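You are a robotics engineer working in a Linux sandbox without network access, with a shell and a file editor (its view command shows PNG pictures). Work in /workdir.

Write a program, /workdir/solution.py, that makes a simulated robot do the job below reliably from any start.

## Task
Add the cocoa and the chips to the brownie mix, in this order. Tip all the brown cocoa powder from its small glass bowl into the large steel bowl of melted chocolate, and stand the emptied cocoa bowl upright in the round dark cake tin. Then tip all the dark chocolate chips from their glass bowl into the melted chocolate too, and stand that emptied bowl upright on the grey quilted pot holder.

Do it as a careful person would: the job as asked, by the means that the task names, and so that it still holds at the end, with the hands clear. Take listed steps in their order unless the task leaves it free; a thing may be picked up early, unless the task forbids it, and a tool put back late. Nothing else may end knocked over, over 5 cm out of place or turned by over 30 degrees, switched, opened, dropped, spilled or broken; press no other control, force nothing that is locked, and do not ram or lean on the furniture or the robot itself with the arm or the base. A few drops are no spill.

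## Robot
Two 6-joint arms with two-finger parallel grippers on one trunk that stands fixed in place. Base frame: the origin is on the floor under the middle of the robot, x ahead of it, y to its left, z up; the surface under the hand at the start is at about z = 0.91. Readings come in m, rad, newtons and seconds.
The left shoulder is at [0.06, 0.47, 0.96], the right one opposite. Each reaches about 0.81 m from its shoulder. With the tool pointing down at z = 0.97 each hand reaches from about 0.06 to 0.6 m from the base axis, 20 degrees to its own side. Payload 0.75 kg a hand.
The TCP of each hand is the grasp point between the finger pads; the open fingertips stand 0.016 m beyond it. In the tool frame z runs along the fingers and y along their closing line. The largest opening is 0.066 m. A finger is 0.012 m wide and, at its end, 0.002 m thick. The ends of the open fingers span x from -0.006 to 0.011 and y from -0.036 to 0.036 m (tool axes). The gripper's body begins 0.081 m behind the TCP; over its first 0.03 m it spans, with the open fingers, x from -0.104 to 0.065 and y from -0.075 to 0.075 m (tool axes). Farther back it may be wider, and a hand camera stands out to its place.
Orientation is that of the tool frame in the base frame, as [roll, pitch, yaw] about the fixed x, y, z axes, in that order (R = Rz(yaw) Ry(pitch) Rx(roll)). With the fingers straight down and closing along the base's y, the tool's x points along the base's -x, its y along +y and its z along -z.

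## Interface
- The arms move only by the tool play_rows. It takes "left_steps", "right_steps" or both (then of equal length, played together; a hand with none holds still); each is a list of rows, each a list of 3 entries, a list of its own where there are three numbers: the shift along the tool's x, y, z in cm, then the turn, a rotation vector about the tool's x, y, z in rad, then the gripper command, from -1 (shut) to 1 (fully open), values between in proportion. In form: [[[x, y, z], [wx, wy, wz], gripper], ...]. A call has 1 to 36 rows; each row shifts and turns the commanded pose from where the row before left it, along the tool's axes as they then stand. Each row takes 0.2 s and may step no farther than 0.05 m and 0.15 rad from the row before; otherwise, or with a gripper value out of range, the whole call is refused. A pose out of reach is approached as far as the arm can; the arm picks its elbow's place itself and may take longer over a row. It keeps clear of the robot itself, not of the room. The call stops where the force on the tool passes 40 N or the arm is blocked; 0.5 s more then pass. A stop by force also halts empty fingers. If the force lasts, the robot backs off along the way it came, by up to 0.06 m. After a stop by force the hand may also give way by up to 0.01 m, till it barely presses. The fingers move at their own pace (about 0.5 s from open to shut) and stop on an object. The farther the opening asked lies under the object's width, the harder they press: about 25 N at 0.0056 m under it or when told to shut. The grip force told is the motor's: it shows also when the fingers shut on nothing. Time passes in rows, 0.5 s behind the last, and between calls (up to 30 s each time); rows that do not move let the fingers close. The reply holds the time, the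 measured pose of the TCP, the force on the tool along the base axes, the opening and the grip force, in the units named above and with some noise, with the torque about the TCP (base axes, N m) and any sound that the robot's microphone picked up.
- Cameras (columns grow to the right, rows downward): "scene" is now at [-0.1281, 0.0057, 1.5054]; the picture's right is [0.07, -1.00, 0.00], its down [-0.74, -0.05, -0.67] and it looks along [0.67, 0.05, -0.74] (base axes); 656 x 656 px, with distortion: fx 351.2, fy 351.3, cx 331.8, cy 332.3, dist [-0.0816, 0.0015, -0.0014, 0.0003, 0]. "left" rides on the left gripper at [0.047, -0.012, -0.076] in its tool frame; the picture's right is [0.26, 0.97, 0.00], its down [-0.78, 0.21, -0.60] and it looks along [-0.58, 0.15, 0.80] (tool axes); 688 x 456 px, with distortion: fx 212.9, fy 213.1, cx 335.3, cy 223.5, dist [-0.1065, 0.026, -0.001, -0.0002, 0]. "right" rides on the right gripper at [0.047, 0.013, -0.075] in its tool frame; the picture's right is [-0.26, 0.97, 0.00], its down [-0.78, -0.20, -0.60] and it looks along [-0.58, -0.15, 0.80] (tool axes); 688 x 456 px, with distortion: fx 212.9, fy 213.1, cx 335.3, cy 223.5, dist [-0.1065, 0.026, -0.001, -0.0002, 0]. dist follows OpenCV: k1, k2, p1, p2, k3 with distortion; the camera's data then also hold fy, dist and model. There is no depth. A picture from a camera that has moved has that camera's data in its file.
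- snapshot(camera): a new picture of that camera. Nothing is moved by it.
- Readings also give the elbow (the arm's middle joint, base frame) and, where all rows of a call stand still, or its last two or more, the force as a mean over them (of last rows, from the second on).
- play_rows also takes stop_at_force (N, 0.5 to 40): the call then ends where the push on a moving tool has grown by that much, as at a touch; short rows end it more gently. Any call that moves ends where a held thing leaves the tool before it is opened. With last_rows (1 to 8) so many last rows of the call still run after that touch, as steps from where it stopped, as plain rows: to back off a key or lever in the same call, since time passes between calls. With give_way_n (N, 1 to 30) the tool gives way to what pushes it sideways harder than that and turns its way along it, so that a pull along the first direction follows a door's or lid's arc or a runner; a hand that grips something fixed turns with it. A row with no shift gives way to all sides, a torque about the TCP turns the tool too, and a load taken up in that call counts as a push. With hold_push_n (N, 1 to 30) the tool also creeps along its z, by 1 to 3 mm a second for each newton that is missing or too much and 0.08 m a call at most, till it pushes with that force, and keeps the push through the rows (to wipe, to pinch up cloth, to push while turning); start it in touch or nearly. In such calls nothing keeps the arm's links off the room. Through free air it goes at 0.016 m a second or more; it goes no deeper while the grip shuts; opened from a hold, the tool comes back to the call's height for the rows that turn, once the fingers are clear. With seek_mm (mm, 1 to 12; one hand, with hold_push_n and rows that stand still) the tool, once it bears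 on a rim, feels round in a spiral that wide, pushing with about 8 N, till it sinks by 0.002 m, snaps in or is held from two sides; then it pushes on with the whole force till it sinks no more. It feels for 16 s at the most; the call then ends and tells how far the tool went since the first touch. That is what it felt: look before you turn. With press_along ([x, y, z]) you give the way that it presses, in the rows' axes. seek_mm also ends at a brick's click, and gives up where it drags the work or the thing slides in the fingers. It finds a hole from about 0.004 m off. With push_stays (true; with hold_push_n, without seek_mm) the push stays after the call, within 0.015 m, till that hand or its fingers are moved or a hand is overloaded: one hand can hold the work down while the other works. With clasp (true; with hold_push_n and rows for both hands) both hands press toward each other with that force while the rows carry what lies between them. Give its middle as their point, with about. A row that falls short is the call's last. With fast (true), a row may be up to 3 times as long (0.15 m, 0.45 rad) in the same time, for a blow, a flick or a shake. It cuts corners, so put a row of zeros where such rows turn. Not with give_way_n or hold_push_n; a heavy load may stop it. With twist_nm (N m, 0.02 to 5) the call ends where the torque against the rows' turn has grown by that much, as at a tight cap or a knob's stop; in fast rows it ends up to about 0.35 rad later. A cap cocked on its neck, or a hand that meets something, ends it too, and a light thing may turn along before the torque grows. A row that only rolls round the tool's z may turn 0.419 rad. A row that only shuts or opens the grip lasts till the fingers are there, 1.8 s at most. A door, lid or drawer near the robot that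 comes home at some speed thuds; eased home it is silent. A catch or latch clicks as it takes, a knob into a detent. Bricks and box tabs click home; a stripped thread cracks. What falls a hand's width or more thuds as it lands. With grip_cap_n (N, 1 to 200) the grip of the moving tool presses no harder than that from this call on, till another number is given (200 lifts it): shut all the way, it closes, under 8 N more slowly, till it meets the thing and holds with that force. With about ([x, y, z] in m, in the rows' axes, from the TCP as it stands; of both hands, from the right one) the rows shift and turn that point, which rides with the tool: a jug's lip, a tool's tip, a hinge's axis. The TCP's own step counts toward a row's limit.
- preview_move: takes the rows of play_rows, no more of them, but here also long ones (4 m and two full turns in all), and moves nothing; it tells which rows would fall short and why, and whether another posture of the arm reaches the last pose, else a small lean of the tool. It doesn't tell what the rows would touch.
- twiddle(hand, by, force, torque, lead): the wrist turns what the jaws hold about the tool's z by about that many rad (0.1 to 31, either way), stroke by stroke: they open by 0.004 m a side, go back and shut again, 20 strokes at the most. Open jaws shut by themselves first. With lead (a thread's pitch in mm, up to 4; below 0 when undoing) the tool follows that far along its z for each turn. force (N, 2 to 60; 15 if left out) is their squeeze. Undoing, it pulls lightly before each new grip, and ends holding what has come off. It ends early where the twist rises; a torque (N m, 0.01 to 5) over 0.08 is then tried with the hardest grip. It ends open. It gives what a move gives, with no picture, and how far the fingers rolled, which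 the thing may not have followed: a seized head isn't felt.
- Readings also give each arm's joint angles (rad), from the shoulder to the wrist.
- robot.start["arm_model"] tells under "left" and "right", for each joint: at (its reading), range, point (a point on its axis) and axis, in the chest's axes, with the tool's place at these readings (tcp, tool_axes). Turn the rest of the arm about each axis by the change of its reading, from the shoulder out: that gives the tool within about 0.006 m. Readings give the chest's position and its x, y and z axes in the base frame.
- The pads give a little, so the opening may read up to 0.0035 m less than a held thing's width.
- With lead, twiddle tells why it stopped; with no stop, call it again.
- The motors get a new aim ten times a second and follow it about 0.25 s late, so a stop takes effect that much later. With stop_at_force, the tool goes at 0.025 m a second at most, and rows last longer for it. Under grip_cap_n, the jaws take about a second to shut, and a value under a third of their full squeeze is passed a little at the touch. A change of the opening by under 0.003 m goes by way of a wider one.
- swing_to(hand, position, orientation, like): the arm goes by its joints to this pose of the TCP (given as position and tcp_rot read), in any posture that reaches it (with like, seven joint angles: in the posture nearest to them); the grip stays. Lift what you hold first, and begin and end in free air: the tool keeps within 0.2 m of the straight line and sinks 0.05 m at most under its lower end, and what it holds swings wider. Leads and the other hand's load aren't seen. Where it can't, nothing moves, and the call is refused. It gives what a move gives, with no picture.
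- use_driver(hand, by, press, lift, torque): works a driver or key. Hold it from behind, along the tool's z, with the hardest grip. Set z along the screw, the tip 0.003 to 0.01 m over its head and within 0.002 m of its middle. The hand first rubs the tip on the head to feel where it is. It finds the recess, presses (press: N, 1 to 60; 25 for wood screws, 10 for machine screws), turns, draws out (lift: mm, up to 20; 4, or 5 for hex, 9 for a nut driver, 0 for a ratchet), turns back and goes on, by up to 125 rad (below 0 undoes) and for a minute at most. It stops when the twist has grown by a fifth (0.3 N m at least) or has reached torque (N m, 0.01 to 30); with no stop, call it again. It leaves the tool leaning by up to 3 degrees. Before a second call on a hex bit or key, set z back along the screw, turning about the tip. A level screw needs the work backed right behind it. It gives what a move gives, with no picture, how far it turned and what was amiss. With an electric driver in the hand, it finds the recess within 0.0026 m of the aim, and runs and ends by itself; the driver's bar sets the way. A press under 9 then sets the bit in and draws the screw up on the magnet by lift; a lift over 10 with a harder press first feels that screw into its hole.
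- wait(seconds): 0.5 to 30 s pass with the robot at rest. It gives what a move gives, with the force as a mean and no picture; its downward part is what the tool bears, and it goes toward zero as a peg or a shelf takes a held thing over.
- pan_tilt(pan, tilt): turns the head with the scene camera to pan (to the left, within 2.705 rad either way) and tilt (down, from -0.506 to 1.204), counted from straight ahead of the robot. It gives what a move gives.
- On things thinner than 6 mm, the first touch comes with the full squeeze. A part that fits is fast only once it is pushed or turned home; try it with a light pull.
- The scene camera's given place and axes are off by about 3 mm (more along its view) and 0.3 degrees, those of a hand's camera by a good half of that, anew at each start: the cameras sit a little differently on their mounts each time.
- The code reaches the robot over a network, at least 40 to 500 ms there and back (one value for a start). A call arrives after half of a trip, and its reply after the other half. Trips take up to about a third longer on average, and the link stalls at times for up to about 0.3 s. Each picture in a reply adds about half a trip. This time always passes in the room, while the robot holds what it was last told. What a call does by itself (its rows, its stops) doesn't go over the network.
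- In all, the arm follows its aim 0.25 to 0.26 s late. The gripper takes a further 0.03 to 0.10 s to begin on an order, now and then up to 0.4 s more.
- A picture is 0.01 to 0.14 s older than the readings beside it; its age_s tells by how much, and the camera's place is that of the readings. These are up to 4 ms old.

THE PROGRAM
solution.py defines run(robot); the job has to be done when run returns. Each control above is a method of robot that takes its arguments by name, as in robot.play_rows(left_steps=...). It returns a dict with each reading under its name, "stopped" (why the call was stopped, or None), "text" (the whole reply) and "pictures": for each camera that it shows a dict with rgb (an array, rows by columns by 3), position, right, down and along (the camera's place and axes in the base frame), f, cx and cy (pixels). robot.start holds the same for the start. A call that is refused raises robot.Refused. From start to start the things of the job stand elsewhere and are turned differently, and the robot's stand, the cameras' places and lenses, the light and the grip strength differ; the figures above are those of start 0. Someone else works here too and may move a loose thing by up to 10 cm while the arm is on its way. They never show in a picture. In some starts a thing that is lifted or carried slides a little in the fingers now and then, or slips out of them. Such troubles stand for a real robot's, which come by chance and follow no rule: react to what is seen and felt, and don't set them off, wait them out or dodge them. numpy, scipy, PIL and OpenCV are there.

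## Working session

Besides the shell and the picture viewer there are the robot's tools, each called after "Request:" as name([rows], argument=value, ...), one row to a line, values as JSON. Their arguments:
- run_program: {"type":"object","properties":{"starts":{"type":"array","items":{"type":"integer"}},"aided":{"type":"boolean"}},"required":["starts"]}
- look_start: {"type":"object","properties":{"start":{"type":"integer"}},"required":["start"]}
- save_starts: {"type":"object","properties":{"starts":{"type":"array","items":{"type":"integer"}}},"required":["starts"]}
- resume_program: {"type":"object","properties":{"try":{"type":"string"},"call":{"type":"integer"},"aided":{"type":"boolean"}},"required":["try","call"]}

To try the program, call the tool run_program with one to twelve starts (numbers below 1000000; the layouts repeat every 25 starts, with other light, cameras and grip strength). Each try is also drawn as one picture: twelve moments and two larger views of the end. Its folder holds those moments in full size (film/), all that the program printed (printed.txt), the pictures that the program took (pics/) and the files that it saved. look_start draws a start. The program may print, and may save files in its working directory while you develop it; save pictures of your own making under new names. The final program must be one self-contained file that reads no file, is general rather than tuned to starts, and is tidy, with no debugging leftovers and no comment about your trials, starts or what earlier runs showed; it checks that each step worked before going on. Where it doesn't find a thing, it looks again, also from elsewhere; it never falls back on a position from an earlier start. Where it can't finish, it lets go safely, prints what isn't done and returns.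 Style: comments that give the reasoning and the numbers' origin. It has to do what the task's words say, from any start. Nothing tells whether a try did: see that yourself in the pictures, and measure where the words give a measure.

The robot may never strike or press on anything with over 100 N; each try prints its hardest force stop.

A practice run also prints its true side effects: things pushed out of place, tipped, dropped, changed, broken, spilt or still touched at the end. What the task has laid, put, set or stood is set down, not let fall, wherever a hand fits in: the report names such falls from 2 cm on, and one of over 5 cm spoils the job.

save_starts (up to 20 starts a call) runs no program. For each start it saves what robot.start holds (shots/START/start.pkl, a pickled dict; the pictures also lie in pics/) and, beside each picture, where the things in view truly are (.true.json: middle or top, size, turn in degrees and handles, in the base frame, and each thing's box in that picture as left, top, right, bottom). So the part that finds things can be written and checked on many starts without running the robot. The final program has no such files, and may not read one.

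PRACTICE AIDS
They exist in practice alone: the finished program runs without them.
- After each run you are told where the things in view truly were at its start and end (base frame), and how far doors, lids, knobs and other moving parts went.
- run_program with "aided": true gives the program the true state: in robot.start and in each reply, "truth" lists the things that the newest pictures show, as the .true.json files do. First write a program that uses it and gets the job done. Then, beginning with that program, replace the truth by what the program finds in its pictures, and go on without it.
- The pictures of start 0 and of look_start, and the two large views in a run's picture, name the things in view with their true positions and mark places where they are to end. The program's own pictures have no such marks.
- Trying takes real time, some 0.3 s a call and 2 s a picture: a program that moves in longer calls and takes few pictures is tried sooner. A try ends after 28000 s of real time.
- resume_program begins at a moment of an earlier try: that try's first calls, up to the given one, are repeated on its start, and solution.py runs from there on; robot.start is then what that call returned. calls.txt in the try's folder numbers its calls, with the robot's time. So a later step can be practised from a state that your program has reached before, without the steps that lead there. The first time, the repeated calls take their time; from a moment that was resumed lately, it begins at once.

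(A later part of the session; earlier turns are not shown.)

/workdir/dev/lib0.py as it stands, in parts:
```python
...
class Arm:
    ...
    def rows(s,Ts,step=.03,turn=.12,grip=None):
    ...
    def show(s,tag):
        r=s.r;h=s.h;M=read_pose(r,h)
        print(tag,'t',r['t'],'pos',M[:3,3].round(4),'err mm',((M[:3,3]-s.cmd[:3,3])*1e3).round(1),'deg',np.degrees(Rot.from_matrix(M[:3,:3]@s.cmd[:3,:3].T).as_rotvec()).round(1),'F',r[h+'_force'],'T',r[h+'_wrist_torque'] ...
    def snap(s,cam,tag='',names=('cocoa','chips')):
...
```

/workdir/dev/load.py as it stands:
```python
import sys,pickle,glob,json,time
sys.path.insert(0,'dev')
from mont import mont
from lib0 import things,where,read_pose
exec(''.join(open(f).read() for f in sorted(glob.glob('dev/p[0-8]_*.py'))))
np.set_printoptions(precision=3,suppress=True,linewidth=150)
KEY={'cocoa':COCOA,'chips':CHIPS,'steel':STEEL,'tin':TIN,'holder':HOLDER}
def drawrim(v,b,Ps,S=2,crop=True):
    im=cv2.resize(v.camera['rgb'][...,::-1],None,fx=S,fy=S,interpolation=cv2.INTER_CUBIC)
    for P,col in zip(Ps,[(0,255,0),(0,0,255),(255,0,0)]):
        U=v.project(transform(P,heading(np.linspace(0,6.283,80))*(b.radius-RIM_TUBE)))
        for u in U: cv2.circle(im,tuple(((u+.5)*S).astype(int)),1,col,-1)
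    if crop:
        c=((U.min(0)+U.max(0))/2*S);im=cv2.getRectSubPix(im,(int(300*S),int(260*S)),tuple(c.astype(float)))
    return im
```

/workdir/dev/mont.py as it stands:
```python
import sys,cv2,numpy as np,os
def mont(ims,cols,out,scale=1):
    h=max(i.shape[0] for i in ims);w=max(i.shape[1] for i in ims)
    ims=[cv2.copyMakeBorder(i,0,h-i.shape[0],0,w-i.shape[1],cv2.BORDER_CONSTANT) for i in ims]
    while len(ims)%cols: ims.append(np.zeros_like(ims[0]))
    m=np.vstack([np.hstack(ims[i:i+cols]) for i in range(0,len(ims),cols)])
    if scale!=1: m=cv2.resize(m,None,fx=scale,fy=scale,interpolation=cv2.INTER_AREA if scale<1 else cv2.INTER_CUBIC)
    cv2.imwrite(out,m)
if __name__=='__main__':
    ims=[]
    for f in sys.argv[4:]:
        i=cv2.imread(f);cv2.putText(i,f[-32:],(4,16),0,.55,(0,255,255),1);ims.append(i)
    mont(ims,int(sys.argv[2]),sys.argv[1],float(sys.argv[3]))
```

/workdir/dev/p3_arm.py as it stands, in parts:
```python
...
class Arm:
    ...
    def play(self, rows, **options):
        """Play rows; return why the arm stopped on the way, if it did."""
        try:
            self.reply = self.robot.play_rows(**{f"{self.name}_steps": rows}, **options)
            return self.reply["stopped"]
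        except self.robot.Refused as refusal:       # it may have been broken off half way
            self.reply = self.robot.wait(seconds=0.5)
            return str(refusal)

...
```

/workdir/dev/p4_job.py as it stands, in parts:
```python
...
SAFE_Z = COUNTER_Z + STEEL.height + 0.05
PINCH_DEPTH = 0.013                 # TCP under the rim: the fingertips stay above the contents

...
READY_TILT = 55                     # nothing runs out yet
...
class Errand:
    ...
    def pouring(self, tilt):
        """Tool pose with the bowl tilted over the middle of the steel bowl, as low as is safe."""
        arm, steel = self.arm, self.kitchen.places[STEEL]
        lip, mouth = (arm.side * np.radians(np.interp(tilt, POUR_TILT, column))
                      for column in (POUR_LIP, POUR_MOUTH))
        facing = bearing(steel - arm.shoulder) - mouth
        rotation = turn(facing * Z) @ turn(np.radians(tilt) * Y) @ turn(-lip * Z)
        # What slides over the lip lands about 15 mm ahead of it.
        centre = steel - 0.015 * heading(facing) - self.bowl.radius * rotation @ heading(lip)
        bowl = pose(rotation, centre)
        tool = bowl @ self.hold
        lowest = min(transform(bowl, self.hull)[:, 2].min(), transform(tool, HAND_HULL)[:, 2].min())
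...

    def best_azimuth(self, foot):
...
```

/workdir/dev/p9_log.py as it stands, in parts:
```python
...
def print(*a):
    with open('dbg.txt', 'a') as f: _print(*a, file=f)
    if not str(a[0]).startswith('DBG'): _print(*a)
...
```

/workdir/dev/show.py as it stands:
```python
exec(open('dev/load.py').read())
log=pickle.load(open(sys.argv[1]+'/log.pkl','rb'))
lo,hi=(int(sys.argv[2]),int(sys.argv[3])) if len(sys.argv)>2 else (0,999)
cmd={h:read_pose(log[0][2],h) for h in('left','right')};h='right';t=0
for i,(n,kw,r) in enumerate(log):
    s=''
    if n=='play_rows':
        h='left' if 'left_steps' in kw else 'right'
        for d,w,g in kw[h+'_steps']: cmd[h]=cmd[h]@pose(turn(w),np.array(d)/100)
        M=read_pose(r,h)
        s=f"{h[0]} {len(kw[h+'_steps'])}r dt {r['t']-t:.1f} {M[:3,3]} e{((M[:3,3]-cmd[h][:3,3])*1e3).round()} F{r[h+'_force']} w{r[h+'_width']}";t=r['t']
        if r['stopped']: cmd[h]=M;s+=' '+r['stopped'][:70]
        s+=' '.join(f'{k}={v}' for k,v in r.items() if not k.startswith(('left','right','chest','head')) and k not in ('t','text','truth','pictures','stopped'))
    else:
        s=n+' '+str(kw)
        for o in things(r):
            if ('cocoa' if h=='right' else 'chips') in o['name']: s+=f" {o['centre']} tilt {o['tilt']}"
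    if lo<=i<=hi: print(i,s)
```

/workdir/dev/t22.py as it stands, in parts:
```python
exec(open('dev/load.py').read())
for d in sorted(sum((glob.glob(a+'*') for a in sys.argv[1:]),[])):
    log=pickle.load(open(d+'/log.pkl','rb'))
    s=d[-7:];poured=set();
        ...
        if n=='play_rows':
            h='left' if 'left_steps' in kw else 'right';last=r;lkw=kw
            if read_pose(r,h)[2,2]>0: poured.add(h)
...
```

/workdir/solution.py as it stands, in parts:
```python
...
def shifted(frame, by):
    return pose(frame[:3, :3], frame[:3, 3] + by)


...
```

View /workdir/view/a.png

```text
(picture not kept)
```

```bash
cd /workdir; grep -n "unhidden" dev/p2_vision.py; grep -n on_hand dev/p3_arm.py; grep -n "PINCH_DEPTH\|np.linspace(READY" dev/p4_job.py; python3 - <<'E'
p='dev/p4_job.py';s=open(p).read()
s=s.replace("PINCH_DEPTH = 0.008 ","PINCH_DEPTH = 0.013 ")
s=s.replace('''        return shifted(tool, (SAFE_Z - lowest) * Z)
''','''        # Before the pour the bowl crosses the steel rim, perhaps after a slide in the fingers.
        extra = np.interp(tilt, (READY_TILT, 80), (0.015, 0))
        return shifted(tool, (SAFE_Z + extra - lowest) * Z)
''')
open(p,'w').write(s)
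E
cat dev/p[0-9]_*.py > solution.py; python3 -c "import solution"; grep -n "extra" dev/p4_job.py
```

```text
43:        self.unhidden = np.ones(self.log_rgb.shape[:2], np.float32)
45:            rows, columns = self.unhidden.shape
46:            self.unhidden[int(0.45 * rows):, columns // 5:-columns // 5] = 0
88:        shown = cv2.erode(self.sample(self.unhidden, places), np.ones((7, 7)))
104:        colour = correlate(alike * self.sample(self.unhidden, level), disc / disc.sum())
43:        return View(self.robot.snapshot(camera=self.name)["pictures"][self.name], on_hand=True)
6:PINCH_DEPTH = 0.008                 # TCP under the rim: the fingertips stay above the contents
63:                          (bowl.radius - RIM_TUBE) * X + PINCH_DEPTH * along)
240:        for tilt in np.linspace(READY_TILT, EMPTY_TILT, 6)[1:]:
117:        extra = np.interp(tilt, (READY_TILT, 80), (0.015, 0))
118:        return shifted(tool, (SAFE_Z + extra - lowest) * Z)
```

Request:
run_program(starts=[17,18,19,37,38,39,40,41,42,43,44,57], aided=true)

```text
start 17: the program ran to its end; ended at 118 s after 62 calls; force stops 0; side effects: none; picture: runs/019_start17/film.png
truly, at the start (base frame, m): small glass bowl of cocoa middle [0.346, -0.233, 0.938], turned 3.0 degrees; large steel mixing bowl middle [0.49, 0.0, 0.963], turned -90.0 degrees; cake tin top [0.58, -0.26, 0.914], turned -90.0 degrees; glass bowl of chocolate chips middle [0.358, 0.327, 0.943], turned -41.0 degrees; pot holder middle [0.58, 0.27, 0.916], turned -90.0 degrees; cake tin middle [0.58, -0.26, 0.947], turned -90.0 degrees
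truly, at the end (base frame, m): small glass bowl of cocoa middle [0.609, -0.251, 0.942], turned -15.0 degrees; large steel mixing bowl middle [0.49, 0.0, 0.963], turned -90.0 degrees; cake tin top [0.58, -0.26, 0.914], turned -90.0 degrees; glass bowl of chocolate chips middle [0.573, 0.297, 0.953], turned -27.0 degrees; pot holder middle [0.58, 0.27, 0.916], turned -90.0 degrees; cake tin middle [0.58, -0.26, 0.947], turned -90.0 degrees
truly, parts that move: top right bench unit drawer slides from 0 (shut) to 475 (open) mm: 0 at the start, 0 to 0 on the way, 0 at the end; top left bench unit drawer slides from 0 (shut) to 475 (open) mm: 0 at the start, 0 to 0 on the way, 0 at the end

start 18: the program ran to its end; ended at 148 s after 68 calls; force stops 0; side effects: none; picture: runs/019_start18/film.png
truly, at the start (base frame, m): small glass bowl of cocoa middle [0.374, -0.333, 0.938], turned -5.0 degrees; large steel mixing bowl middle [0.508, 0.006, 0.963], turned -177.0 degrees; cake tin top [0.572, -0.275, 0.914], turned -1.0 degrees; glass bowl of chocolate chips middle [0.337, 0.322, 0.943], turned -87.0 degrees; pot holder middle [0.58, 0.27, 0.916], turned -90.0 degrees; cake tin middle [0.572, -0.275, 0.947], turned -1.0 degrees
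truly, at the end (base frame, m): small glass bowl of cocoa middle [0.571, -0.263, 0.942], turned -11.0 degrees; large steel mixing bowl middle [0.508, 0.006, 0.963], turned -177.0 degrees; glass bowl of chocolate chips middle [0.562, 0.303, 0.953], turned -77.0 degrees; pot holder middle [0.58, 0.27, 0.916], turned -90.0 degrees; cake tin middle [0.568, -0.275, 0.947], turned 0.0 degrees
truly, parts that move: top right bench unit drawer slides from 0 (shut) to 475 (open) mm: 0 at the start, 0 to 0 on the way, 0 at the end; second right bench unit drawer slides from 0 (shut) to 475 (open) mm: 0 at the start, 0 to 0 on the way, 0 at the end; top left bench unit drawer slides from 0 (shut) to 475 (open) mm: 0 at the start, 0 to 0 on the way, 0 at the end; second left bench unit drawer slides from 0 (shut) to 475 (open) mm: 0 at the start, 0 to 0 on the way, 0 at the end
Setback with the chips bowl: the chips bowl is no longer under the hand

start 19: the program ran to its end; ended at 101 s after 61 calls; force stops 0; side effects: none; picture: runs/019_start19/film.png
truly, at the start (base frame, m): small glass bowl of cocoa middle [0.382, -0.295, 0.938], turned 109.0 degrees; large steel mixing bowl middle [0.54, 0.0, 0.963], turned -90.0 degrees; cake tin top [0.63, -0.26, 0.914], turned -90.0 degrees; glass bowl of chocolate chips middle [0.404, 0.293, 0.943], turned 49.0 degrees; pot holder middle [0.63, 0.27, 0.916], turned -90.0 degrees
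truly, at the end (base frame, m): small glass bowl of cocoa middle [0.641, -0.267, 0.942], turned 88.0 degrees; large steel mixing bowl middle [0.54, 0.0, 0.963], turned -90.0 degrees; cake tin top [0.63, -0.26, 0.914], turned -90.0 degrees; glass bowl of chocolate chips middle [0.619, 0.295, 0.953], turned 68.0 degrees; pot holder middle [0.63, 0.27, 0.916], turned -90.0 degrees
truly, parts that move: top right bench unit drawer slides from 0 (shut) to 475 (open) mm: 0 at the start, 0 to 0 on the way, 0 at the end; top left bench unit drawer slides from 0 (shut) to 475 (open) mm: 0 at the start, 0 to 0 on the way, 0 at the end

start 37: the program ran to its end; ended at 125 s after 61 calls; force stops 0; side effects: none; picture: runs/019_start37/film.png
truly, at the start (base frame, m): small glass bowl of cocoa middle [0.337, -0.32, 0.938], turned -117.0 degrees; large steel mixing bowl middle [0.49, -0.05, 0.963], turned -90.0 degrees; cake tin top [0.567, -0.32, 0.914], turned 2.0 degrees; glass bowl of chocolate chips middle [0.392, 0.289, 0.943], turned -177.0 degrees; pot holder middle [0.58, 0.22, 0.916], turned -90.0 degrees; cake tin middle [0.567, -0.32, 0.947], turned 2.0 degrees; kitchen scale tare button middle [0.594, 0.695, 0.929], slid to -0.0 (shut 0.0, open 0.002); top left bench unit drawer middle [0.517, 0.565, 0.779], slid to 0.0 (shut 0.0, open 0.475)
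truly, at the end (base frame, m): small glass bowl of cocoa middle [0.581, -0.319, 0.942], turned -136.0 degrees; large steel mixing bowl middle [0.49, -0.05, 0.963], turned -90.0 degrees; cake tin top [0.567, -0.32, 0.914], turned 2.0 degrees; glass bowl of chocolate chips middle [0.574, 0.243, 0.953], turned -166.0 degrees; pot holder middle [0.58, 0.22, 0.916], turned -90.0 degrees; cake tin middle [0.567, -0.32, 0.947], turned 2.0 degrees; top left bench unit drawer middle [0.517, 0.565, 0.779], slid to 0.0 (shut 0.0, open 0.475)
truly, parts that move: kitchen scale tare button slides from 0 (shut) to 2 (open) mm: -0 at the start, -0 to -0 on the way, -0 at the end; top left bench unit drawer slides from 0 (shut) to 475 (open) mm: 0 at the start, 0 to 0 on the way, 0 at the end; top right bench unit drawer slides from 0 (shut) to 475 (open) mm: 0 at the start, 0 to 0 on the way, 0 at the end; second left bench unit drawer slides from 0 (shut) to 475 (open) mm: 0 at the start, 0 to 0 on the way, 0 at the end

start 38: the program ran to its end; ended at 125 s after 67 calls; force stops 0; side effects: chips bowl broken; spilled 156 ml or g; chips bowl was dropped, not set down; something was spilt; picture: runs/019_start38/film.png
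truly, at the start (base frame, m): small glass bowl of cocoa middle [0.35, -0.278, 0.938], turned 51.0 degrees; large steel mixing bowl middle [0.49, 0.0, 0.963], turned -90.0 degrees; cake tin top [0.58, -0.26, 0.914], turned -90.0 degrees; glass bowl of chocolate chips middle [0.357, 0.301, 0.943], turned -48.0 degrees; pot holder middle [0.58, 0.27, 0.916], turned -90.0 degrees; cake tin middle [0.58, -0.26, 0.947], turned -90.0 degrees
truly, at the end (base frame, m): small glass bowl of cocoa middle [0.6, -0.269, 0.942], turned 26.0 degrees; large steel mixing bowl middle [0.503, -0.021, 0.963], turned -98.0 degrees; cake tin top [0.58, -0.26, 0.914], turned -90.0 degrees; glass bowl of chocolate chips middle [7.77, -2.979, -59.985], turned -42.0 degrees; pot holder middle [0.58, 0.27, 0.916], turned -90.0 degrees; cake tin middle [0.58, -0.26, 0.947], turned -90.0 degrees
truly, parts that move: top right bench unit drawer slides from 0 (shut) to 475 (open) mm: 0 at the start, 0 to 0 on the way, 0 at the end; top left bench unit drawer slides from 0 (shut) to 475 (open) mm: 0 at the start, 0 to 0 on the way, 0 at the end
Setback with the chips bowl: the bowl slipped out of the fingers
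Setback with the chips bowl: the chips bowl is no longer under the hand
Setback with the chips bowl: the hand camera does not show the chips bowl
Setback with the chips bowl: the hand camera does not show the chips bowl
Setback with the chips bowl: the hand camera does not show the chips bowl
Setback with the chips bowl: the hand camera does not show the chips bowl
Giving up: too many setbacks with the chips bowl
Not done: the chips bowl is not emptied into the steel bowl
Not done: the chips bowl does not stand at the pot holder

start 39: the program ran to its end; ended at 187 s after 120 calls; force stops 0; side effects: none; picture: runs/019_start39/film.png
truly, at the start (base frame, m): small glass bowl of cocoa middle [0.343, -0.319, 0.938], turned 3.0 degrees; large steel mixing bowl middle [0.49, -0.05, 0.963], turned -90.0 degrees; cake tin top [0.58, -0.31, 0.914], turned -90.0 degrees; glass bowl of chocolate chips middle [0.367, 0.212, 0.943], turned 116.0 degrees; pot holder middle [0.58, 0.22, 0.916], turned -90.0 degrees; cake tin middle [0.58, -0.31, 0.947], turned -90.0 degrees; kitchen scale tare button middle [0.594, 0.695, 0.929], slid to -0.0 (shut 0.0, open 0.002); top left bench unit drawer middle [0.517, 0.565, 0.779], slid to 0.0 (shut 0.0, open 0.475)
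truly, at the end (base frame, m): small glass bowl of cocoa middle [0.596, -0.316, 0.942], turned -39.0 degrees; large steel mixing bowl middle [0.49, -0.05, 0.963], turned -90.0 degrees; cake tin top [0.58, -0.31, 0.914], turned -90.0 degrees; glass bowl of chocolate chips middle [0.578, 0.219, 0.953], turned 124.0 degrees; pot holder middle [0.588, 0.219, 0.916], turned -88.0 degrees; cake tin middle [0.58, -0.31, 0.947], turned -90.0 degrees; kitchen scale tare button middle [0.594, 0.695, 0.929], slid to -0.0 (shut 0.0, open 0.002); top left bench unit drawer middle [0.517, 0.565, 0.779], slid to 0.0 (shut 0.0, open 0.475)
truly, parts that move: kitchen scale tare button slides from 0 (shut) to 2 (open) mm: -0 at the start, -0 to -0 on the way, -0 at the end; top left bench unit drawer slides from 0 (shut) to 475 (open) mm: 0 at the start, 0 to 0 on the way, 0 at the end; top right bench unit drawer slides from 0 (shut) to 475 (open) mm: 0 at the start, 0 to 0 on the way, 0 at the end
Setback with the cocoa bowl: the bowl slipped out of the fingers
Setback with the chips bowl: the bowl slipped out of the fingers
Setback with the chips bowl: the chips bowl is no longer under the hand
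Setback with the chips bowl: the chips bowl is no longer under the hand
Setback with the chips bowl: the fingers did not close on the rim alone

start 40: the program ran to its end; ended at 100 s after 61 calls; force stops 0; side effects: none; picture: runs/019_start40/film.png
truly, at the start (base frame, m): small glass bowl of cocoa middle [0.315, -0.292, 0.938], turned 102.0 degrees; large steel mixing bowl middle [0.44, 0.0, 0.963], turned -90.0 degrees; cake tin top [0.53, -0.26, 0.914], turned -90.0 degrees; glass bowl of chocolate chips middle [0.323, 0.297, 0.943], turned -145.0 degrees; pot holder middle [0.552, 0.27, 0.916], turned -99.0 degrees; cake tin middle [0.53, -0.26, 0.947], turned -90.0 degrees; large glass bowl of sugar middle [0.655, 0.52, 0.963], turned -90.0 degrees; kitchen scale tare button middle [0.544, 0.745, 0.929], slid to -0.0 (shut 0.0, open 0.002); top left bench unit drawer middle [0.467, 0.615, 0.779], slid to 0.0 (shut 0.0, open 0.475); top right bench unit drawer middle [0.467, -0.615, 0.779], slid to 0.0 (shut 0.0, open 0.475)
truly, at the end (base frame, m): small glass bowl of cocoa middle [0.543, -0.253, 0.942], turned 86.0 degrees; large steel mixing bowl middle [0.44, 0.0, 0.963], turned -90.0 degrees; glass bowl of chocolate chips middle [0.535, 0.277, 0.953], turned -131.0 degrees; pot holder middle [0.552, 0.27, 0.916], turned -99.0 degrees; cake tin middle [0.53, -0.26, 0.947], turned -90.0 degrees; large glass bowl of sugar middle [0.655, 0.52, 0.963], turned -90.0 degrees; kitchen scale tare button middle [0.544, 0.745, 0.929], slid to -0.0 (shut 0.0, open 0.002); top left bench unit drawer middle [0.467, 0.615, 0.779], slid to 0.0 (shut 0.0, open 0.475); top right bench unit drawer middle [0.467, -0.615, 0.779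], slid to 0.0 (shut 0.0, open 0.475)
truly, parts that move: kitchen scale tare button slides from 0 (shut) to 2 (open) mm: -0 at the start, -0 to -0 on the way, -0 at the end; top left bench unit drawer slides from 0 (shut) to 475 (open) mm: 0 at the start, 0 to 0 on the way, 0 at the end; top right bench unit drawer slides from 0 (shut) to 475 (open) mm: 0 at the start, 0 to 0 on the way, 0 at the end

start 41: the program ran to its end; ended at 111 s after 61 calls; force stops 0; side effects: none; picture: runs/019_start41/film.png
truly, at the start (base frame, m): small glass bowl of cocoa middle [0.303, -0.241, 0.938], turned -179.0 degrees; large steel mixing bowl middle [0.44, 0.0, 0.963], turned -90.0 degrees; cake tin top [0.53, -0.26, 0.914], turned -90.0 degrees; glass bowl of chocolate chips middle [0.308, 0.328, 0.943], turned 165.0 degrees; pot holder middle [0.53, 0.27, 0.916], turned -90.0 degrees; cake tin middle [0.53, -0.26, 0.947], turned -90.0 degrees; large glass bowl of sugar middle [0.655, 0.52, 0.963], turned -90.0 degrees; kitchen scale tare button middle [0.544, 0.745, 0.929], slid to -0.0 (shut 0.0, open 0.002); top right bench unit drawer middle [0.467, -0.615, 0.779], slid to 0.0 (shut 0.0, open 0.475); top left bench unit drawer middle [0.467, 0.615, 0.779], slid to 0.0 (shut 0.0, open 0.475)
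truly, at the end (base frame, m): small glass bowl of cocoa middle [0.535, -0.251, 0.942], turned 159.0 degrees; large steel mixing bowl middle [0.44, 0.0, 0.963], turned -90.0 degrees; glass bowl of chocolate chips middle [0.51, 0.291, 0.953], turned 175.0 degrees; pot holder middle [0.53, 0.27, 0.916], turned -90.0 degrees; cake tin middle [0.53, -0.26, 0.947], turned -90.0 degrees; large glass bowl of sugar middle [0.655, 0.52, 0.963], turned -90.0 degrees; top left bench unit drawer middle [0.467, 0.615, 0.779], slid to 0.0 (shut 0.0, open 0.475); top right bench unit drawer middle [0.467, -0.615, 0.779], slid to 0.0 (shut 0.0, open 0.475)
truly, parts that move: kitchen scale tare button slides from 0 (shut) to 2 (open) mm: -0 at the start, -0 to -0 on the way, -0 at the end; top right bench unit drawer slides from 0 (shut) to 475 (open) mm: 0 at the start, 0 to 0 on the way, 0 at the end; top left bench unit drawer slides from 0 (shut) to 475 (open) mm: 0 at the start, 0 to 0 on the way, 0 at the end

start 42: the program ran to its end; ended at 100 s after 61 calls; force stops 0; side effects: none; picture: runs/019_start42/film.png
truly, at the start (base frame, m): small glass bowl of cocoa middle [0.346, -0.233, 0.938], turned 3.0 degrees; large steel mixing bowl middle [0.49, 0.0, 0.963], turned -90.0 degrees; cake tin top [0.58, -0.26, 0.914], turned -90.0 degrees; glass bowl of chocolate chips middle [0.358, 0.327, 0.943], turned -41.0 degrees; pot holder middle [0.58, 0.27, 0.916], turned -90.0 degrees; cake tin middle [0.58, -0.26, 0.947], turned -90.0 degrees
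truly, at the end (base frame, m): small glass bowl of cocoa middle [0.601, -0.248, 0.942], turned -14.0 degrees; large steel mixing bowl middle [0.49, 0.0, 0.963], turned -90.0 degrees; cake tin top [0.58, -0.26, 0.914], turned -90.0 degrees; glass bowl of chocolate chips middle [0.57, 0.288, 0.953], turned -32.0 degrees; pot holder middle [0.58, 0.27, 0.916], turned -90.0 degrees; cake tin middle [0.58, -0.26, 0.947], turned -90.0 degrees
truly, parts that move: top right bench unit drawer slides from 0 (shut) to 475 (open) mm: 0 at the start, 0 to 0 on the way, 0 at the end; top left bench unit drawer slides from 0 (shut) to 475 (open) mm: 0 at the start, 0 to 0 on the way, 0 at the end

start 43: the program ran to its end; ended at 131 s after 65 calls; force stops 0; side effects: none; picture: runs/019_start43/film.png
truly, at the start (base frame, m): small glass bowl of cocoa middle [0.374, -0.333, 0.938], turned -5.0 degrees; large steel mixing bowl middle [0.508, 0.006, 0.963], turned -177.0 degrees; cake tin top [0.572, -0.275, 0.914], turned -1.0 degrees; glass bowl of chocolate chips middle [0.337, 0.322, 0.943], turned -87.0 degrees; pot holder middle [0.58, 0.27, 0.916], turned -90.0 degrees; cake tin middle [0.572, -0.275, 0.947], turned -1.0 degrees
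truly, at the end (base frame, m): small glass bowl of cocoa middle [0.579, -0.264, 0.942], turned -14.0 degrees; large steel mixing bowl middle [0.508, 0.006, 0.963], turned -177.0 degrees; glass bowl of chocolate chips middle [0.567, 0.302, 0.953], turned -70.0 degrees; pot holder middle [0.58, 0.27, 0.916], turned -90.0 degrees; cake tin middle [0.572, -0.275, 0.947], turned -1.0 degrees
truly, parts that move: top right bench unit drawer slides from 0 (shut) to 475 (open) mm: 0 at the start, 0 to 0 on the way, 0 at the end; second right bench unit drawer slides from 0 (shut) to 475 (open) mm: 0 at the start, 0 to 0 on the way, 0 at the end; top left bench unit drawer slides from 0 (shut) to 475 (open) mm: 0 at the start, 0 to 0 on the way, 0 at the end; second left bench unit drawer slides from 0 (shut) to 475 (open) mm: 0 at the start, 0 to 0 on the way, 0 at the end
Setback with the chips bowl: the hand camera does not show the chips bowl

start 44: the program ran to its end; ended at 134 s after 74 calls; force stops 0; side effects: chips bowl broken; spilled 156 ml or g; chips bowl was dropped, not set down; something was spilt; picture: runs/019_start44/film.png
truly, at the start (base frame, m): small glass bowl of cocoa middle [0.382, -0.295, 0.938], turned 109.0 degrees; large steel mixing bowl middle [0.54, 0.0, 0.963], turned -90.0 degrees; cake tin top [0.63, -0.26, 0.914], turned -90.0 degrees; glass bowl of chocolate chips middle [0.404, 0.293, 0.943], turned 49.0 degrees; pot holder middle [0.63, 0.27, 0.916], turned -90.0 degrees
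truly, at the end (base frame, m): small glass bowl of cocoa middle [0.645, -0.265, 0.942], turned 86.0 degrees; large steel mixing bowl middle [0.54, 0.0, 0.963], turned -90.0 degrees; cake tin top [0.63, -0.26, 0.914], turned -90.0 degrees; glass bowl of chocolate chips middle [7.776, -2.997, -60.022], turned 115.0 degrees; pot holder middle [0.63, 0.27, 0.916], turned -90.0 degrees; cake tin middle [0.63, -0.26, 0.947], turned -90.0 degrees
truly, parts that move: top right bench unit drawer slides from 0 (shut) to 475 (open) mm: 0 at the start, 0 to 0 on the way, 0 at the end; top left bench unit drawer slides from 0 (shut) to 475 (open) mm: 0 at the start, 0 to 0 on the way, 0 at the end
Setback with the chips bowl: the bowl slipped out of the fingers
Setback with the chips bowl: the hand camera does not show the chips bowl
Setback with the chips bowl: the hand camera does not show the chips bowl
Setback with the chips bowl: the hand camera does not show the chips bowl
Setback with the chips bowl: the hand camera does not show the chips bowl
Setback with the chips bowl: the hand camera does not show the chips bowl
Giving up: too many setbacks with the chips bowl
Not done: the chips bowl is not emptied into the steel bowl
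Not done: the chips bowl does not stand at the pot holder

start 57: the program ran to its end; ended at 100 s after 63 calls; force stops 0; side effects: none; picture: runs/019_start57/film.png
truly, at the start (base frame, m): small glass bowl of cocoa middle [0.431, -0.266, 0.938], turned -23.0 degrees; large steel mixing bowl middle [0.54, 0.0, 0.963], turned -90.0 degrees; cake tin top [0.63, -0.26, 0.914], turned -90.0 degrees; glass bowl of chocolate chips middle [0.397, 0.331, 0.943], turned -71.0 degrees; pot holder middle [0.66, 0.266, 0.916], turned 85.0 degrees
truly, at the end (base frame, m): small glass bowl of cocoa middle [0.644, -0.251, 0.942], turned -34.0 degrees; large steel mixing bowl middle [0.54, 0.0, 0.963], turned -90.0 degrees; cake tin top [0.63, -0.26, 0.914], turned -90.0 degrees; glass bowl of chocolate chips middle [0.674, 0.271, 0.953], turned -67.0 degrees; pot holder middle [0.66, 0.266, 0.916], turned 85.0 degrees
truly, parts that move: top right bench unit drawer slides from 0 (shut) to 475 (open) mm: 0 at the start, 0 to 0 on the way, 0 at the end; top left bench unit drawer slides from 0 (shut) to 475 (open) mm: 0 at the start, 0 to 0 on the way, 0 at the end
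```

```bash
cd /workdir; for s in 38 44; do echo == $s; python3 dev/show.py runs/019_start$s 31 52 | sed 's/real=.*//' | cut -c1-125; grep -v "spot" runs/019_start$s/dbg.txt | sed -n 1,18p | cut -c1-100; done
```

```text
== 38
31 snapshot {'camera': 'scene'} [0.6, -0.269, 0.942] tilt 0
32 l 15r dt 5.2 [0.362 0.249 1.073] e[-3.  4. -2.] F[-10.2, 9.0, -7.8] w0.0401
33 snapshot {'camera': 'left'} [0.357, 0.301, 0.943] tilt 0
34 l 8r dt 2.6 [0.287 0.335 1.006] e[-0.  1.  5.] F[-0.8, -2.1, 8.8] w0.0401
35 snapshot {'camera': 'left'} [0.357, 0.301, 0.943] tilt 0
36 l 5r dt 2.2 [0.301 0.334 0.962] e[-0.  1.  4.] F[2.3, 0.2, 7.5] w0.0401
37 snapshot {'camera': 'left'} [0.357, 0.301, 0.943] tilt 0
38 l 3r dt 1.6 [0.3   0.333 0.961] e[-1. -0.  3.] F[0.2, -2.2, 8.9] w0.0036
39 l 7r dt 2.0 [0.301 0.335 1.111] e[-0.  0. -7.] F[-3.9, 0.4, -10.5] w0.0
40 l 3r dt 1.5 [0.301 0.336 1.112] e[-0.  0. -6.] F[-3.2, -0.4, -9.4] w0.022heard=crash 
41 l 15r dt 3.5 [0.298 0.469 1.157] e[-2. -0. -1.] F[-9.8, -0.2, -13.4] w0.022
42 snapshot {'camera': 'scene'} [7.77, -2.979, -59.985] tilt 63
43 l 18r dt 5.8 [0.367 0.033 1.069] e[ 0.  3. -5.] F[-14.7, 20.4, -13.5] w0.0397
44 snapshot {'camera': 'left'} [7.77, -2.979, -59.985] tilt 63
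45 l 1r dt 1.0 [0.367 0.031 1.07 ] e[-1.  0. -5.] F[-15.5, 22.4, -13.5] w0.0397
46 snapshot {'camera': 'left'} [7.77, -2.979, -59.985] tilt 63
47 l 5r dt 2.0 [0.384 0.072 1.023] e[-4. -1. 26.] F[-2.3, -0.6, 23.9] w0.0405
48 snapshot {'camera': 'left'} [7.77, -2.979, -59.985] tilt 63
49 l 6r dt 2.4 [0.38  0.082 1.075] e[  0.  -0. -11.] F[-8.8, 11.9, -11.0] w0.0401
50 l 18r dt 4.3 [0.301 0.469 1.151] e[ 0. -1. -7.] F[0.1, -0.5, -10.9] w0.0401
51 snapshot {'camera': 'scene'} [7.77, -2.979, -59.985] tilt 63
52 l 18r dt 5.7 [ 0.31  -0.002  1.07 ] e[-1.  2. -4.] F[-10.3, 23.4, -13.4] w0.0401
DBG above [ 0.356 -0.282  0.91 ] 0.5575546622276306 1.0 -146.84408006939648
DBG fit1 [ 0.355 -0.287  0.967] [-0.144  1.049] 0.48787344
DBG fit2 [ 0.349 -0.283  0.964] [-0.625  1.62 ] 0.5417318
DBG hold 0.44 slide 5 depth 7
DBG hold 0.34 slide 6 depth 6
DBG target [ 0.58  -0.256  0.91 ] [ 0.584 -0.266  0.91 ] 0.43009188771247864 0.9051917 -157.62707105
DBG touch 5 stopped in row 8 (
DBG touch 5 stopped in row 3 (
DBG stands [ 0.599 -0.276  0.91 ] 0.6520536541938782 [ 0.581 -0.27   0.91 ]
DBG above [0.354 0.298 0.91 ] 0.5937021970748901 0.7404445 150.74302968753784
DBG fit1 [0.353 0.298 0.975] [-0.304 -0.044] 0.53071404
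DBG fit2 [0.357 0.304 0.974] [1.762 2.426] 0.46597722
Setback with the chips bowl: the bowl slipped out of the fingers
DBG above [0.436 0.01  0.91 ] 0.3426460325717926 0.328 128.76281858186613
DBG above [0.434 0.012 0.91 ] 0.3451780080795288 0.34666666 129.2547977213107
DBG fit1 [0.435 0.015 0.971] [-0.607  0.15 ] 0.17145522
DBG fit2 [0.446 0.01  0.963] [6.449 2.974] 0.20331986
Setback with the chips bowl: the chips bowl is no longer under the hand
== 44
31 snapshot {'camera': 'scene'} [0.645, -0.265, 0.942] tilt 0
32 l 15r dt 5.5 [0.402 0.241 1.075] e[-3.  3. -0.] F[-10.7, 7.2, -6.1] w0.0398
33 snapshot {'camera': 'left'} [0.404, 0.293, 0.943] tilt 0
34 l 8r dt 3.0 [0.343 0.336 1.003] e[-0.  0.  4.] F[-0.5, -1.8, 5.7] w0.0398
35 snapshot {'camera': 'left'} [0.404, 0.293, 0.943] tilt 0
36 l 5r dt 2.2 [0.353 0.33  0.959] e[1. 1. 4.] F[-0.3, -0.4, 6.2] w0.0398
37 snapshot {'camera': 'left'} [0.404, 0.293, 0.943] tilt 0
38 l 3r dt 2.3 [0.353 0.329 0.958] e[ 0. -0.  3.] F[-2.5, -0.5, 5.4] w0.0044
39 l 8r dt 2.8 [0.351 0.324 1.11 ] e[ 1. -1. -7.] F[1.4, -2.6, 4.1] w0.0002 stopped in row 8 (left hand): the held thing left
40 l 3r dt 1.8 [0.351 0.324 1.11 ] e[ 0.  0. -0.] F[2.5, -1.7, 3.1] w0.0221
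41 l 15r dt 3.7 [0.303 0.47  1.152] e[ 2. -0. -7.] F[-0.1, -1.1, -8.6] w0.0221
42 snapshot {'camera': 'scene'} [7.776, -2.997, -60.022] tilt 131
43 pan_tilt {'pan': 0.3, 'tilt': 0.75} [7.776, -2.997, -60.022] tilt 131
44 snapshot {'camera': 'scene'} [7.776, -2.997, -60.022] tilt 131
45 l 16r dt 7.2 [0.433 0.086 1.073] e[ 2.  3. -1.] F[-15.7, 16.5, -11.0] w0.04
46 snapshot {'camera': 'left'} [7.776, -2.997, -60.022] tilt 131
47 l 16r dt 4.2 [0.303 0.469 1.151] e[ 3. -1. -7.] F[2.5, -0.1, -5.6] w0.04
48 snapshot {'camera': 'scene'} [7.776, -2.997, -60.022] tilt 131
49 l 16r dt 5.6 [0.433 0.086 1.075] e[ 1.  1. -0.] F[-11.9, 13.3, -6.9] w0.04
50 snapshot {'camera': 'left'} [7.776, -2.997, -60.022] tilt 131
51 l 16r dt 4.2 [0.304 0.469 1.152] e[ 4. -1. -6.] F[10.7, -0.7, 3.5] w0.04
52 snapshot {'camera': 'scene'} [7.776, -2.997, -60.022] tilt 131
DBG above [ 0.39  -0.302  0.91 ] 0.5068209171295166 0.96325946 -151.0739327609205
DBG fit1 [ 0.388 -0.307  0.966] [-0.081  0.016] 0.43317685
DBG fit2 [ 0.381 -0.299  0.961] [-0.464  1.401] 0.50057405
DBG hold 0.43 slide 7 depth 8
DBG hold 0.42 slide 10 depth 6
DBG target [ 0.63  -0.258  0.91 ] [ 0.634 -0.264  0.91 ] 0.366992712020874 0.90779054 -159.601614797
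DBG touch 1 stopped in row 11 
DBG touch 1 stopped in row 2 (
DBG stands [ 0.645 -0.271  0.91 ] 0.5859439373016357 [ 0.627 -0.263  0.91 ]
DBG above [0.412 0.3   0.91 ] 0.5299317836761475 0.8188889 152.5004959705274
DBG fit1 [0.41  0.302 0.973] [ 0.395 -0.738] 0.509963
DBG fit2 [0.407 0.295 0.967] [ 3.431 -1.976] 0.37815905
Setback with the chips bowl: the bowl slipped out of the fingers
DBG above [0.504 0.05  0.91 ] 0.32643193006515503 0.15466666 137.8685744068744
Setback with the chips bowl: the hand camera does not show the chips bowl
DBG above [0.5   0.048 0.91 ] 0.3312544822692871 0.15822223 137.99165018317512
Setback with the chips bowl: the hand camera does not show the chips bowl
DBG above [0.5   0.048 0.91 ] 0.3260277807712555 0.16533333 137.99165018317512
```

```bash
cd /workdir; cat > dev/t23.py <<'E'
exec(open('dev/load.py').read())
held={'left':[],'right':[]};ims=[]
for d in sorted(sum((glob.glob(a+'*') for a in sys.argv[1:]),[])):
    log=pickle.load(open(d+'/log.pkl','rb'))
    for i,(n,kw,r) in enumerate(log[:-1]):
        if n!='play_rows': continue
        h='left' if 'left_steps' in kw else 'right';rows=kw[h+'_steps']
        if len(rows)>=3 and rows[0][2]==-1 and not np.any([x[0] for x in rows]) and .001<r[h+'_width']<.008:
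            nx=log[i+1][2]
            if nx[h+'_width']>.0012: held[h].append((r[h+'_grip_force'],r[h+'_width']*1e3))
            else:
                print(d[5:],h,'LOST grip',r[h+'_grip_force'],'width',r[h+'_width'],log[i+1][2].get('heard'),log[i+2][2].get('heard'))
                if log[i-1][0]=='snapshot':
                    im=log[i-1][2]['pictures'][h]['rgb'][:300,94:594,::-1].copy();cv2.putText(im,d[9:],(5,25),0,.7,(0,255,255),2);ims.append(im)
for h in held: print(h,'held',len(held[h]),np.percentile(held[h],[0,25,50,75,100],axis=0).T)
while len(ims)%3: ims.append(ims[0]*0)
cv2.imwrite('view/a.png',np.vstack([np.hstack(ims[i:i+3]) for i in range(0,len(ims),3)]))
E
python3 dev/t23.py runs/007 runs/018 runs/019; for s in 18 39 43; do echo == $s; grep -v "spot [sp]\|spot cake" runs/019_start$s/dbg.txt | cut -c1-90; done
```

```text
007_start8 left LOST grip 32.6 width 0.0029 None None
018_start26 right LOST grip 25.1 width 0.0032 None None
019_start38 left LOST grip 33.3 width 0.0036 None crash
019_start39 right LOST grip 30.3 width 0.0029 None None
019_start44 left LOST grip 26.0 width 0.0044 crash None
left held 31 [[20.3  28.5  31.8  32.8  33.3 ]
 [ 2.8   3.3   3.5   3.75  4.2 ]]
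right held 32 [[19.8   27.35  32.2   33.1   33.5  ]
 [ 2.7    3.     3.1    3.125  3.3  ]]
== 18
DBG spot cocoa bowl [ 0.372 -0.334  0.91 ] 0.56 1.0
DBG above [ 0.364 -0.33   0.91 ] 0.6297982931137085 0.9917898 -156.4236114567447
DBG fit1 [ 0.364 -0.331  0.961] [-0.954 -0.143] 0.6480186
DBG fit2 [ 0.37  -0.334  0.957] [ 4.721 -2.191] 0.5304509
DBG hold 0.49 slide 6 depth 16
DBG hold 0.43 slide 7 depth 14
DBG target [ 0.572 -0.272  0.91 ] [ 0.564 -0.264  0.91 ] 0.4452900290489197 0.8185344 -158
DBG touch -7 stopped in row 12 
DBG touch -8 stopped in row 4 (
DBG stands [ 0.565 -0.258  0.91 ] 0.500902533531189 [ 0.559 -0.27   0.91 ]
DBG spot chips bowl [0.338 0.32  0.91 ] 0.6 0.89
DBG above [0.352 0.338 0.91 ] 0.4684910178184509 0.5092222 151.69064476887704
DBG fit1 [0.351 0.341 0.977] [ 0.233 -0.384] 0.43887374
DBG fit2 [0.338 0.329 0.967] [ 0.29  -5.282] 0.25350547
Setback with the chips bowl: the chips bowl is no longer under the hand
DBG spot chips bowl [0.334 0.32  0.91 ] 0.59 0.92
DBG above [0.352 0.338 0.91 ] 0.46359771490097046 0.45777777 151.34269538306836
DBG fit1 [0.351 0.34  0.977] [-0.974 -1.065] 0.41277257
DBG fit2 [0.337 0.33  0.968] [-7.36  -6.918] 0.34738287
DBG hold 0.37 slide 5 depth 12
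DBG hold 0.37 slide 15 depth 7
DBG target [0.568 0.272 0.91 ] [0.566 0.302 0.91 ] 0.3829999566078186 0.92241573 158.72936
DBG touch -11 stopped in row 13 
DBG touch -11 stopped in row 3 (
DBG stands [0.558 0.324 0.91 ] 0.5774721503257751 [0.56  0.302 0.91 ]
== 39
DBG spot cocoa bowl [ 0.342 -0.32   0.91 ] 0.61 1.0
DBG above [ 0.358 -0.328  0.91 ] 0.5187453627586365 0.94329846 -151.9834134258846
DBG fit1 [ 0.356 -0.333  0.967] [-0.175  0.824] 0.4496584
DBG fit2 [ 0.342 -0.324  0.959] [-2.787  2.066] 0.52672374
Setback with the cocoa bowl: the bowl slipped out of the fingers
DBG spot cocoa bowl [ 0.298 -0.336  0.91 ] 0.58 0.89
DBG above [ 0.314 -0.346  0.91 ] 0.4424037039279938 0.76862687 -150.61140850450315
DBG fit1 [ 0.311 -0.351  0.966] [-0.595  0.127] 0.36487183
DBG fit2 [ 0.297 -0.343  0.959] [-2.382  1.948] 0.47200704
DBG hold 0.38 slide 6 depth 13
DBG hold 0.36 slide 10 depth 10
DBG target [ 0.58  -0.306  0.91 ] [ 0.588 -0.314  0.91 ] 0.37475043535232544 0.88005 -157.
DBG touch -7 stopped in row 12 
DBG touch -7 stopped in row 4 (
DBG stands [ 0.599 -0.324  0.91 ] 0.6620680093765259 [ 0.583 -0.324  0.91 ]
DBG spot chips bowl [0.368 0.21  0.91 ] 0.71 1.0
DBG above [0.366 0.202 0.91 ] 0.6134669780731201 0.7964445 139.85045088203515
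DBG fit1 [0.363 0.201 0.974] [ 0.519 -0.415] 0.55668426
DBG fit2 [0.36  0.205 0.976] [0.95  3.348] 0.44944632
DBG hold 0.4 slide 13 depth 3
Setback with the chips bowl: the bowl slipped out of the fingers
DBG spot chips bowl [0.476 0.218 0.91 ] 0.57 1.0
DBG above [0.47 0.21 0.91] 0.5082740783691406 1.0 148.77760786277273
DBG fit1 [0.47  0.206 0.976] [0.285 0.136] 0.51819754
DBG fit2 [0.457 0.212 0.989] [-9.505  1.369] 0.28958154
Setback with the chips bowl: the chips bowl is no longer under the hand
DBG spot chips bowl [0.476 0.218 0.91 ] 0.58 1.0
DBG above [0.472 0.21  0.91 ] 0.5187888145446777 1.0 148.77760786277273
DBG fit1 [0.471 0.207 0.977] [0.348 0.447] 0.48859254
DBG fit2 [0.457 0.212 0.989] [-8.767  2.309] 0.28645393
Setback with the chips bowl: the chips bowl is no longer under the hand
DBG spot chips bowl [0.476 0.218 0.91 ] 0.57 1.0
DBG above [0.472 0.21  0.91 ] 0.5184075832366943 1.0 148.77760786277273
DBG fit1 [0.47  0.206 0.976] [ 0.087 -0.164] 0.4966314
DBG fit2 [0.454 0.212 0.993] [-12.032   0.8  ] 0.38361454
Setback with the chips bowl: the fingers did not close on the rim alone
DBG spot chips bowl [0.45  0.208 0.91 ] 0.57 1.0
DBG above [0.472 0.204 0.91 ] 0.5440343022346497 0.9638611 146.09247780340706
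DBG fit1 [0.473 0.203 0.98 ] [-1.027 -0.475] 0.5913387
DBG fit2 [0.462 0.209 0.987] [-9.957  2.062] 0.31063035
DBG hold 0.35 slide 12 depth -2
DBG hold 0.37 slide 15 depth -5
DBG target [0.572 0.218 0.91 ] [0.57  0.214 0.91 ] 0.46913573145866394 0.82266456 153.8076
DBG touch 20 stopped in row 7 (
DBG touch 18 stopped in row 4 (
DBG touch 18 stopped in row 3 (
DBG touch 18 stopped in row 2 (
DBG stands [0.58  0.208 0.91 ] 0.5769217014312744 [0.576 0.212 0.91 ]
== 43
DBG spot cocoa bowl [ 0.372 -0.328  0.91 ] 0.54 1.0
DBG above [ 0.364 -0.334  0.91 ] 0.5663566589355469 0.99343187 -155.54359412680301
DBG fit1 [ 0.364 -0.335  0.962] [-0.881  0.406] 0.52289534
DBG fit2 [ 0.369 -0.337  0.959] [ 4.351 -1.162] 0.52070457
DBG hold 0.48 slide 7 depth 8
DBG hold 0.45 slide 8 depth 10
DBG target [ 0.574 -0.266  0.91 ] [ 0.568 -0.268  0.91 ] 0.40285253524780273 0.87976944 -1
DBG touch -4 stopped in row 12 
DBG touch -4 stopped in row 4 (
DBG stands [ 0.571 -0.262  0.91 ] 0.5376555919647217 [ 0.565 -0.272  0.91 ]
DBG spot chips bowl [0.336 0.328 0.91 ] 0.54 0.99
DBG above [0.352 0.338 0.91 ] 0.47179287672042847 0.29511112 152.75809601148288
Setback with the chips bowl: the hand camera does not show the chips bowl
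DBG spot chips bowl [0.336 0.328 0.91 ] 0.54 0.98
DBG above [0.352 0.338 0.91 ] 0.47956448793411255 0.30752778 152.75809601148288
DBG fit1 [0.351 0.341 0.979] [ 0.297 -1.411] 0.4036641
DBG fit2 [0.338 0.331 0.97 ] [-4.424 -6.569] 0.32239032
DBG hold 0.47 slide 3 depth 17
DBG hold 0.36 slide 6 depth 13
DBG target [0.572 0.28  0.91 ] [0.568 0.298 0.91 ] 0.5397332906723022 0.8740104 159.630589
DBG touch -10 stopped in row 12 
DBG touch -10 stopped in row 3 (
DBG stands [0.566 0.322 0.91 ] 0.6900335550308228 [0.564 0.3   0.91 ]
```

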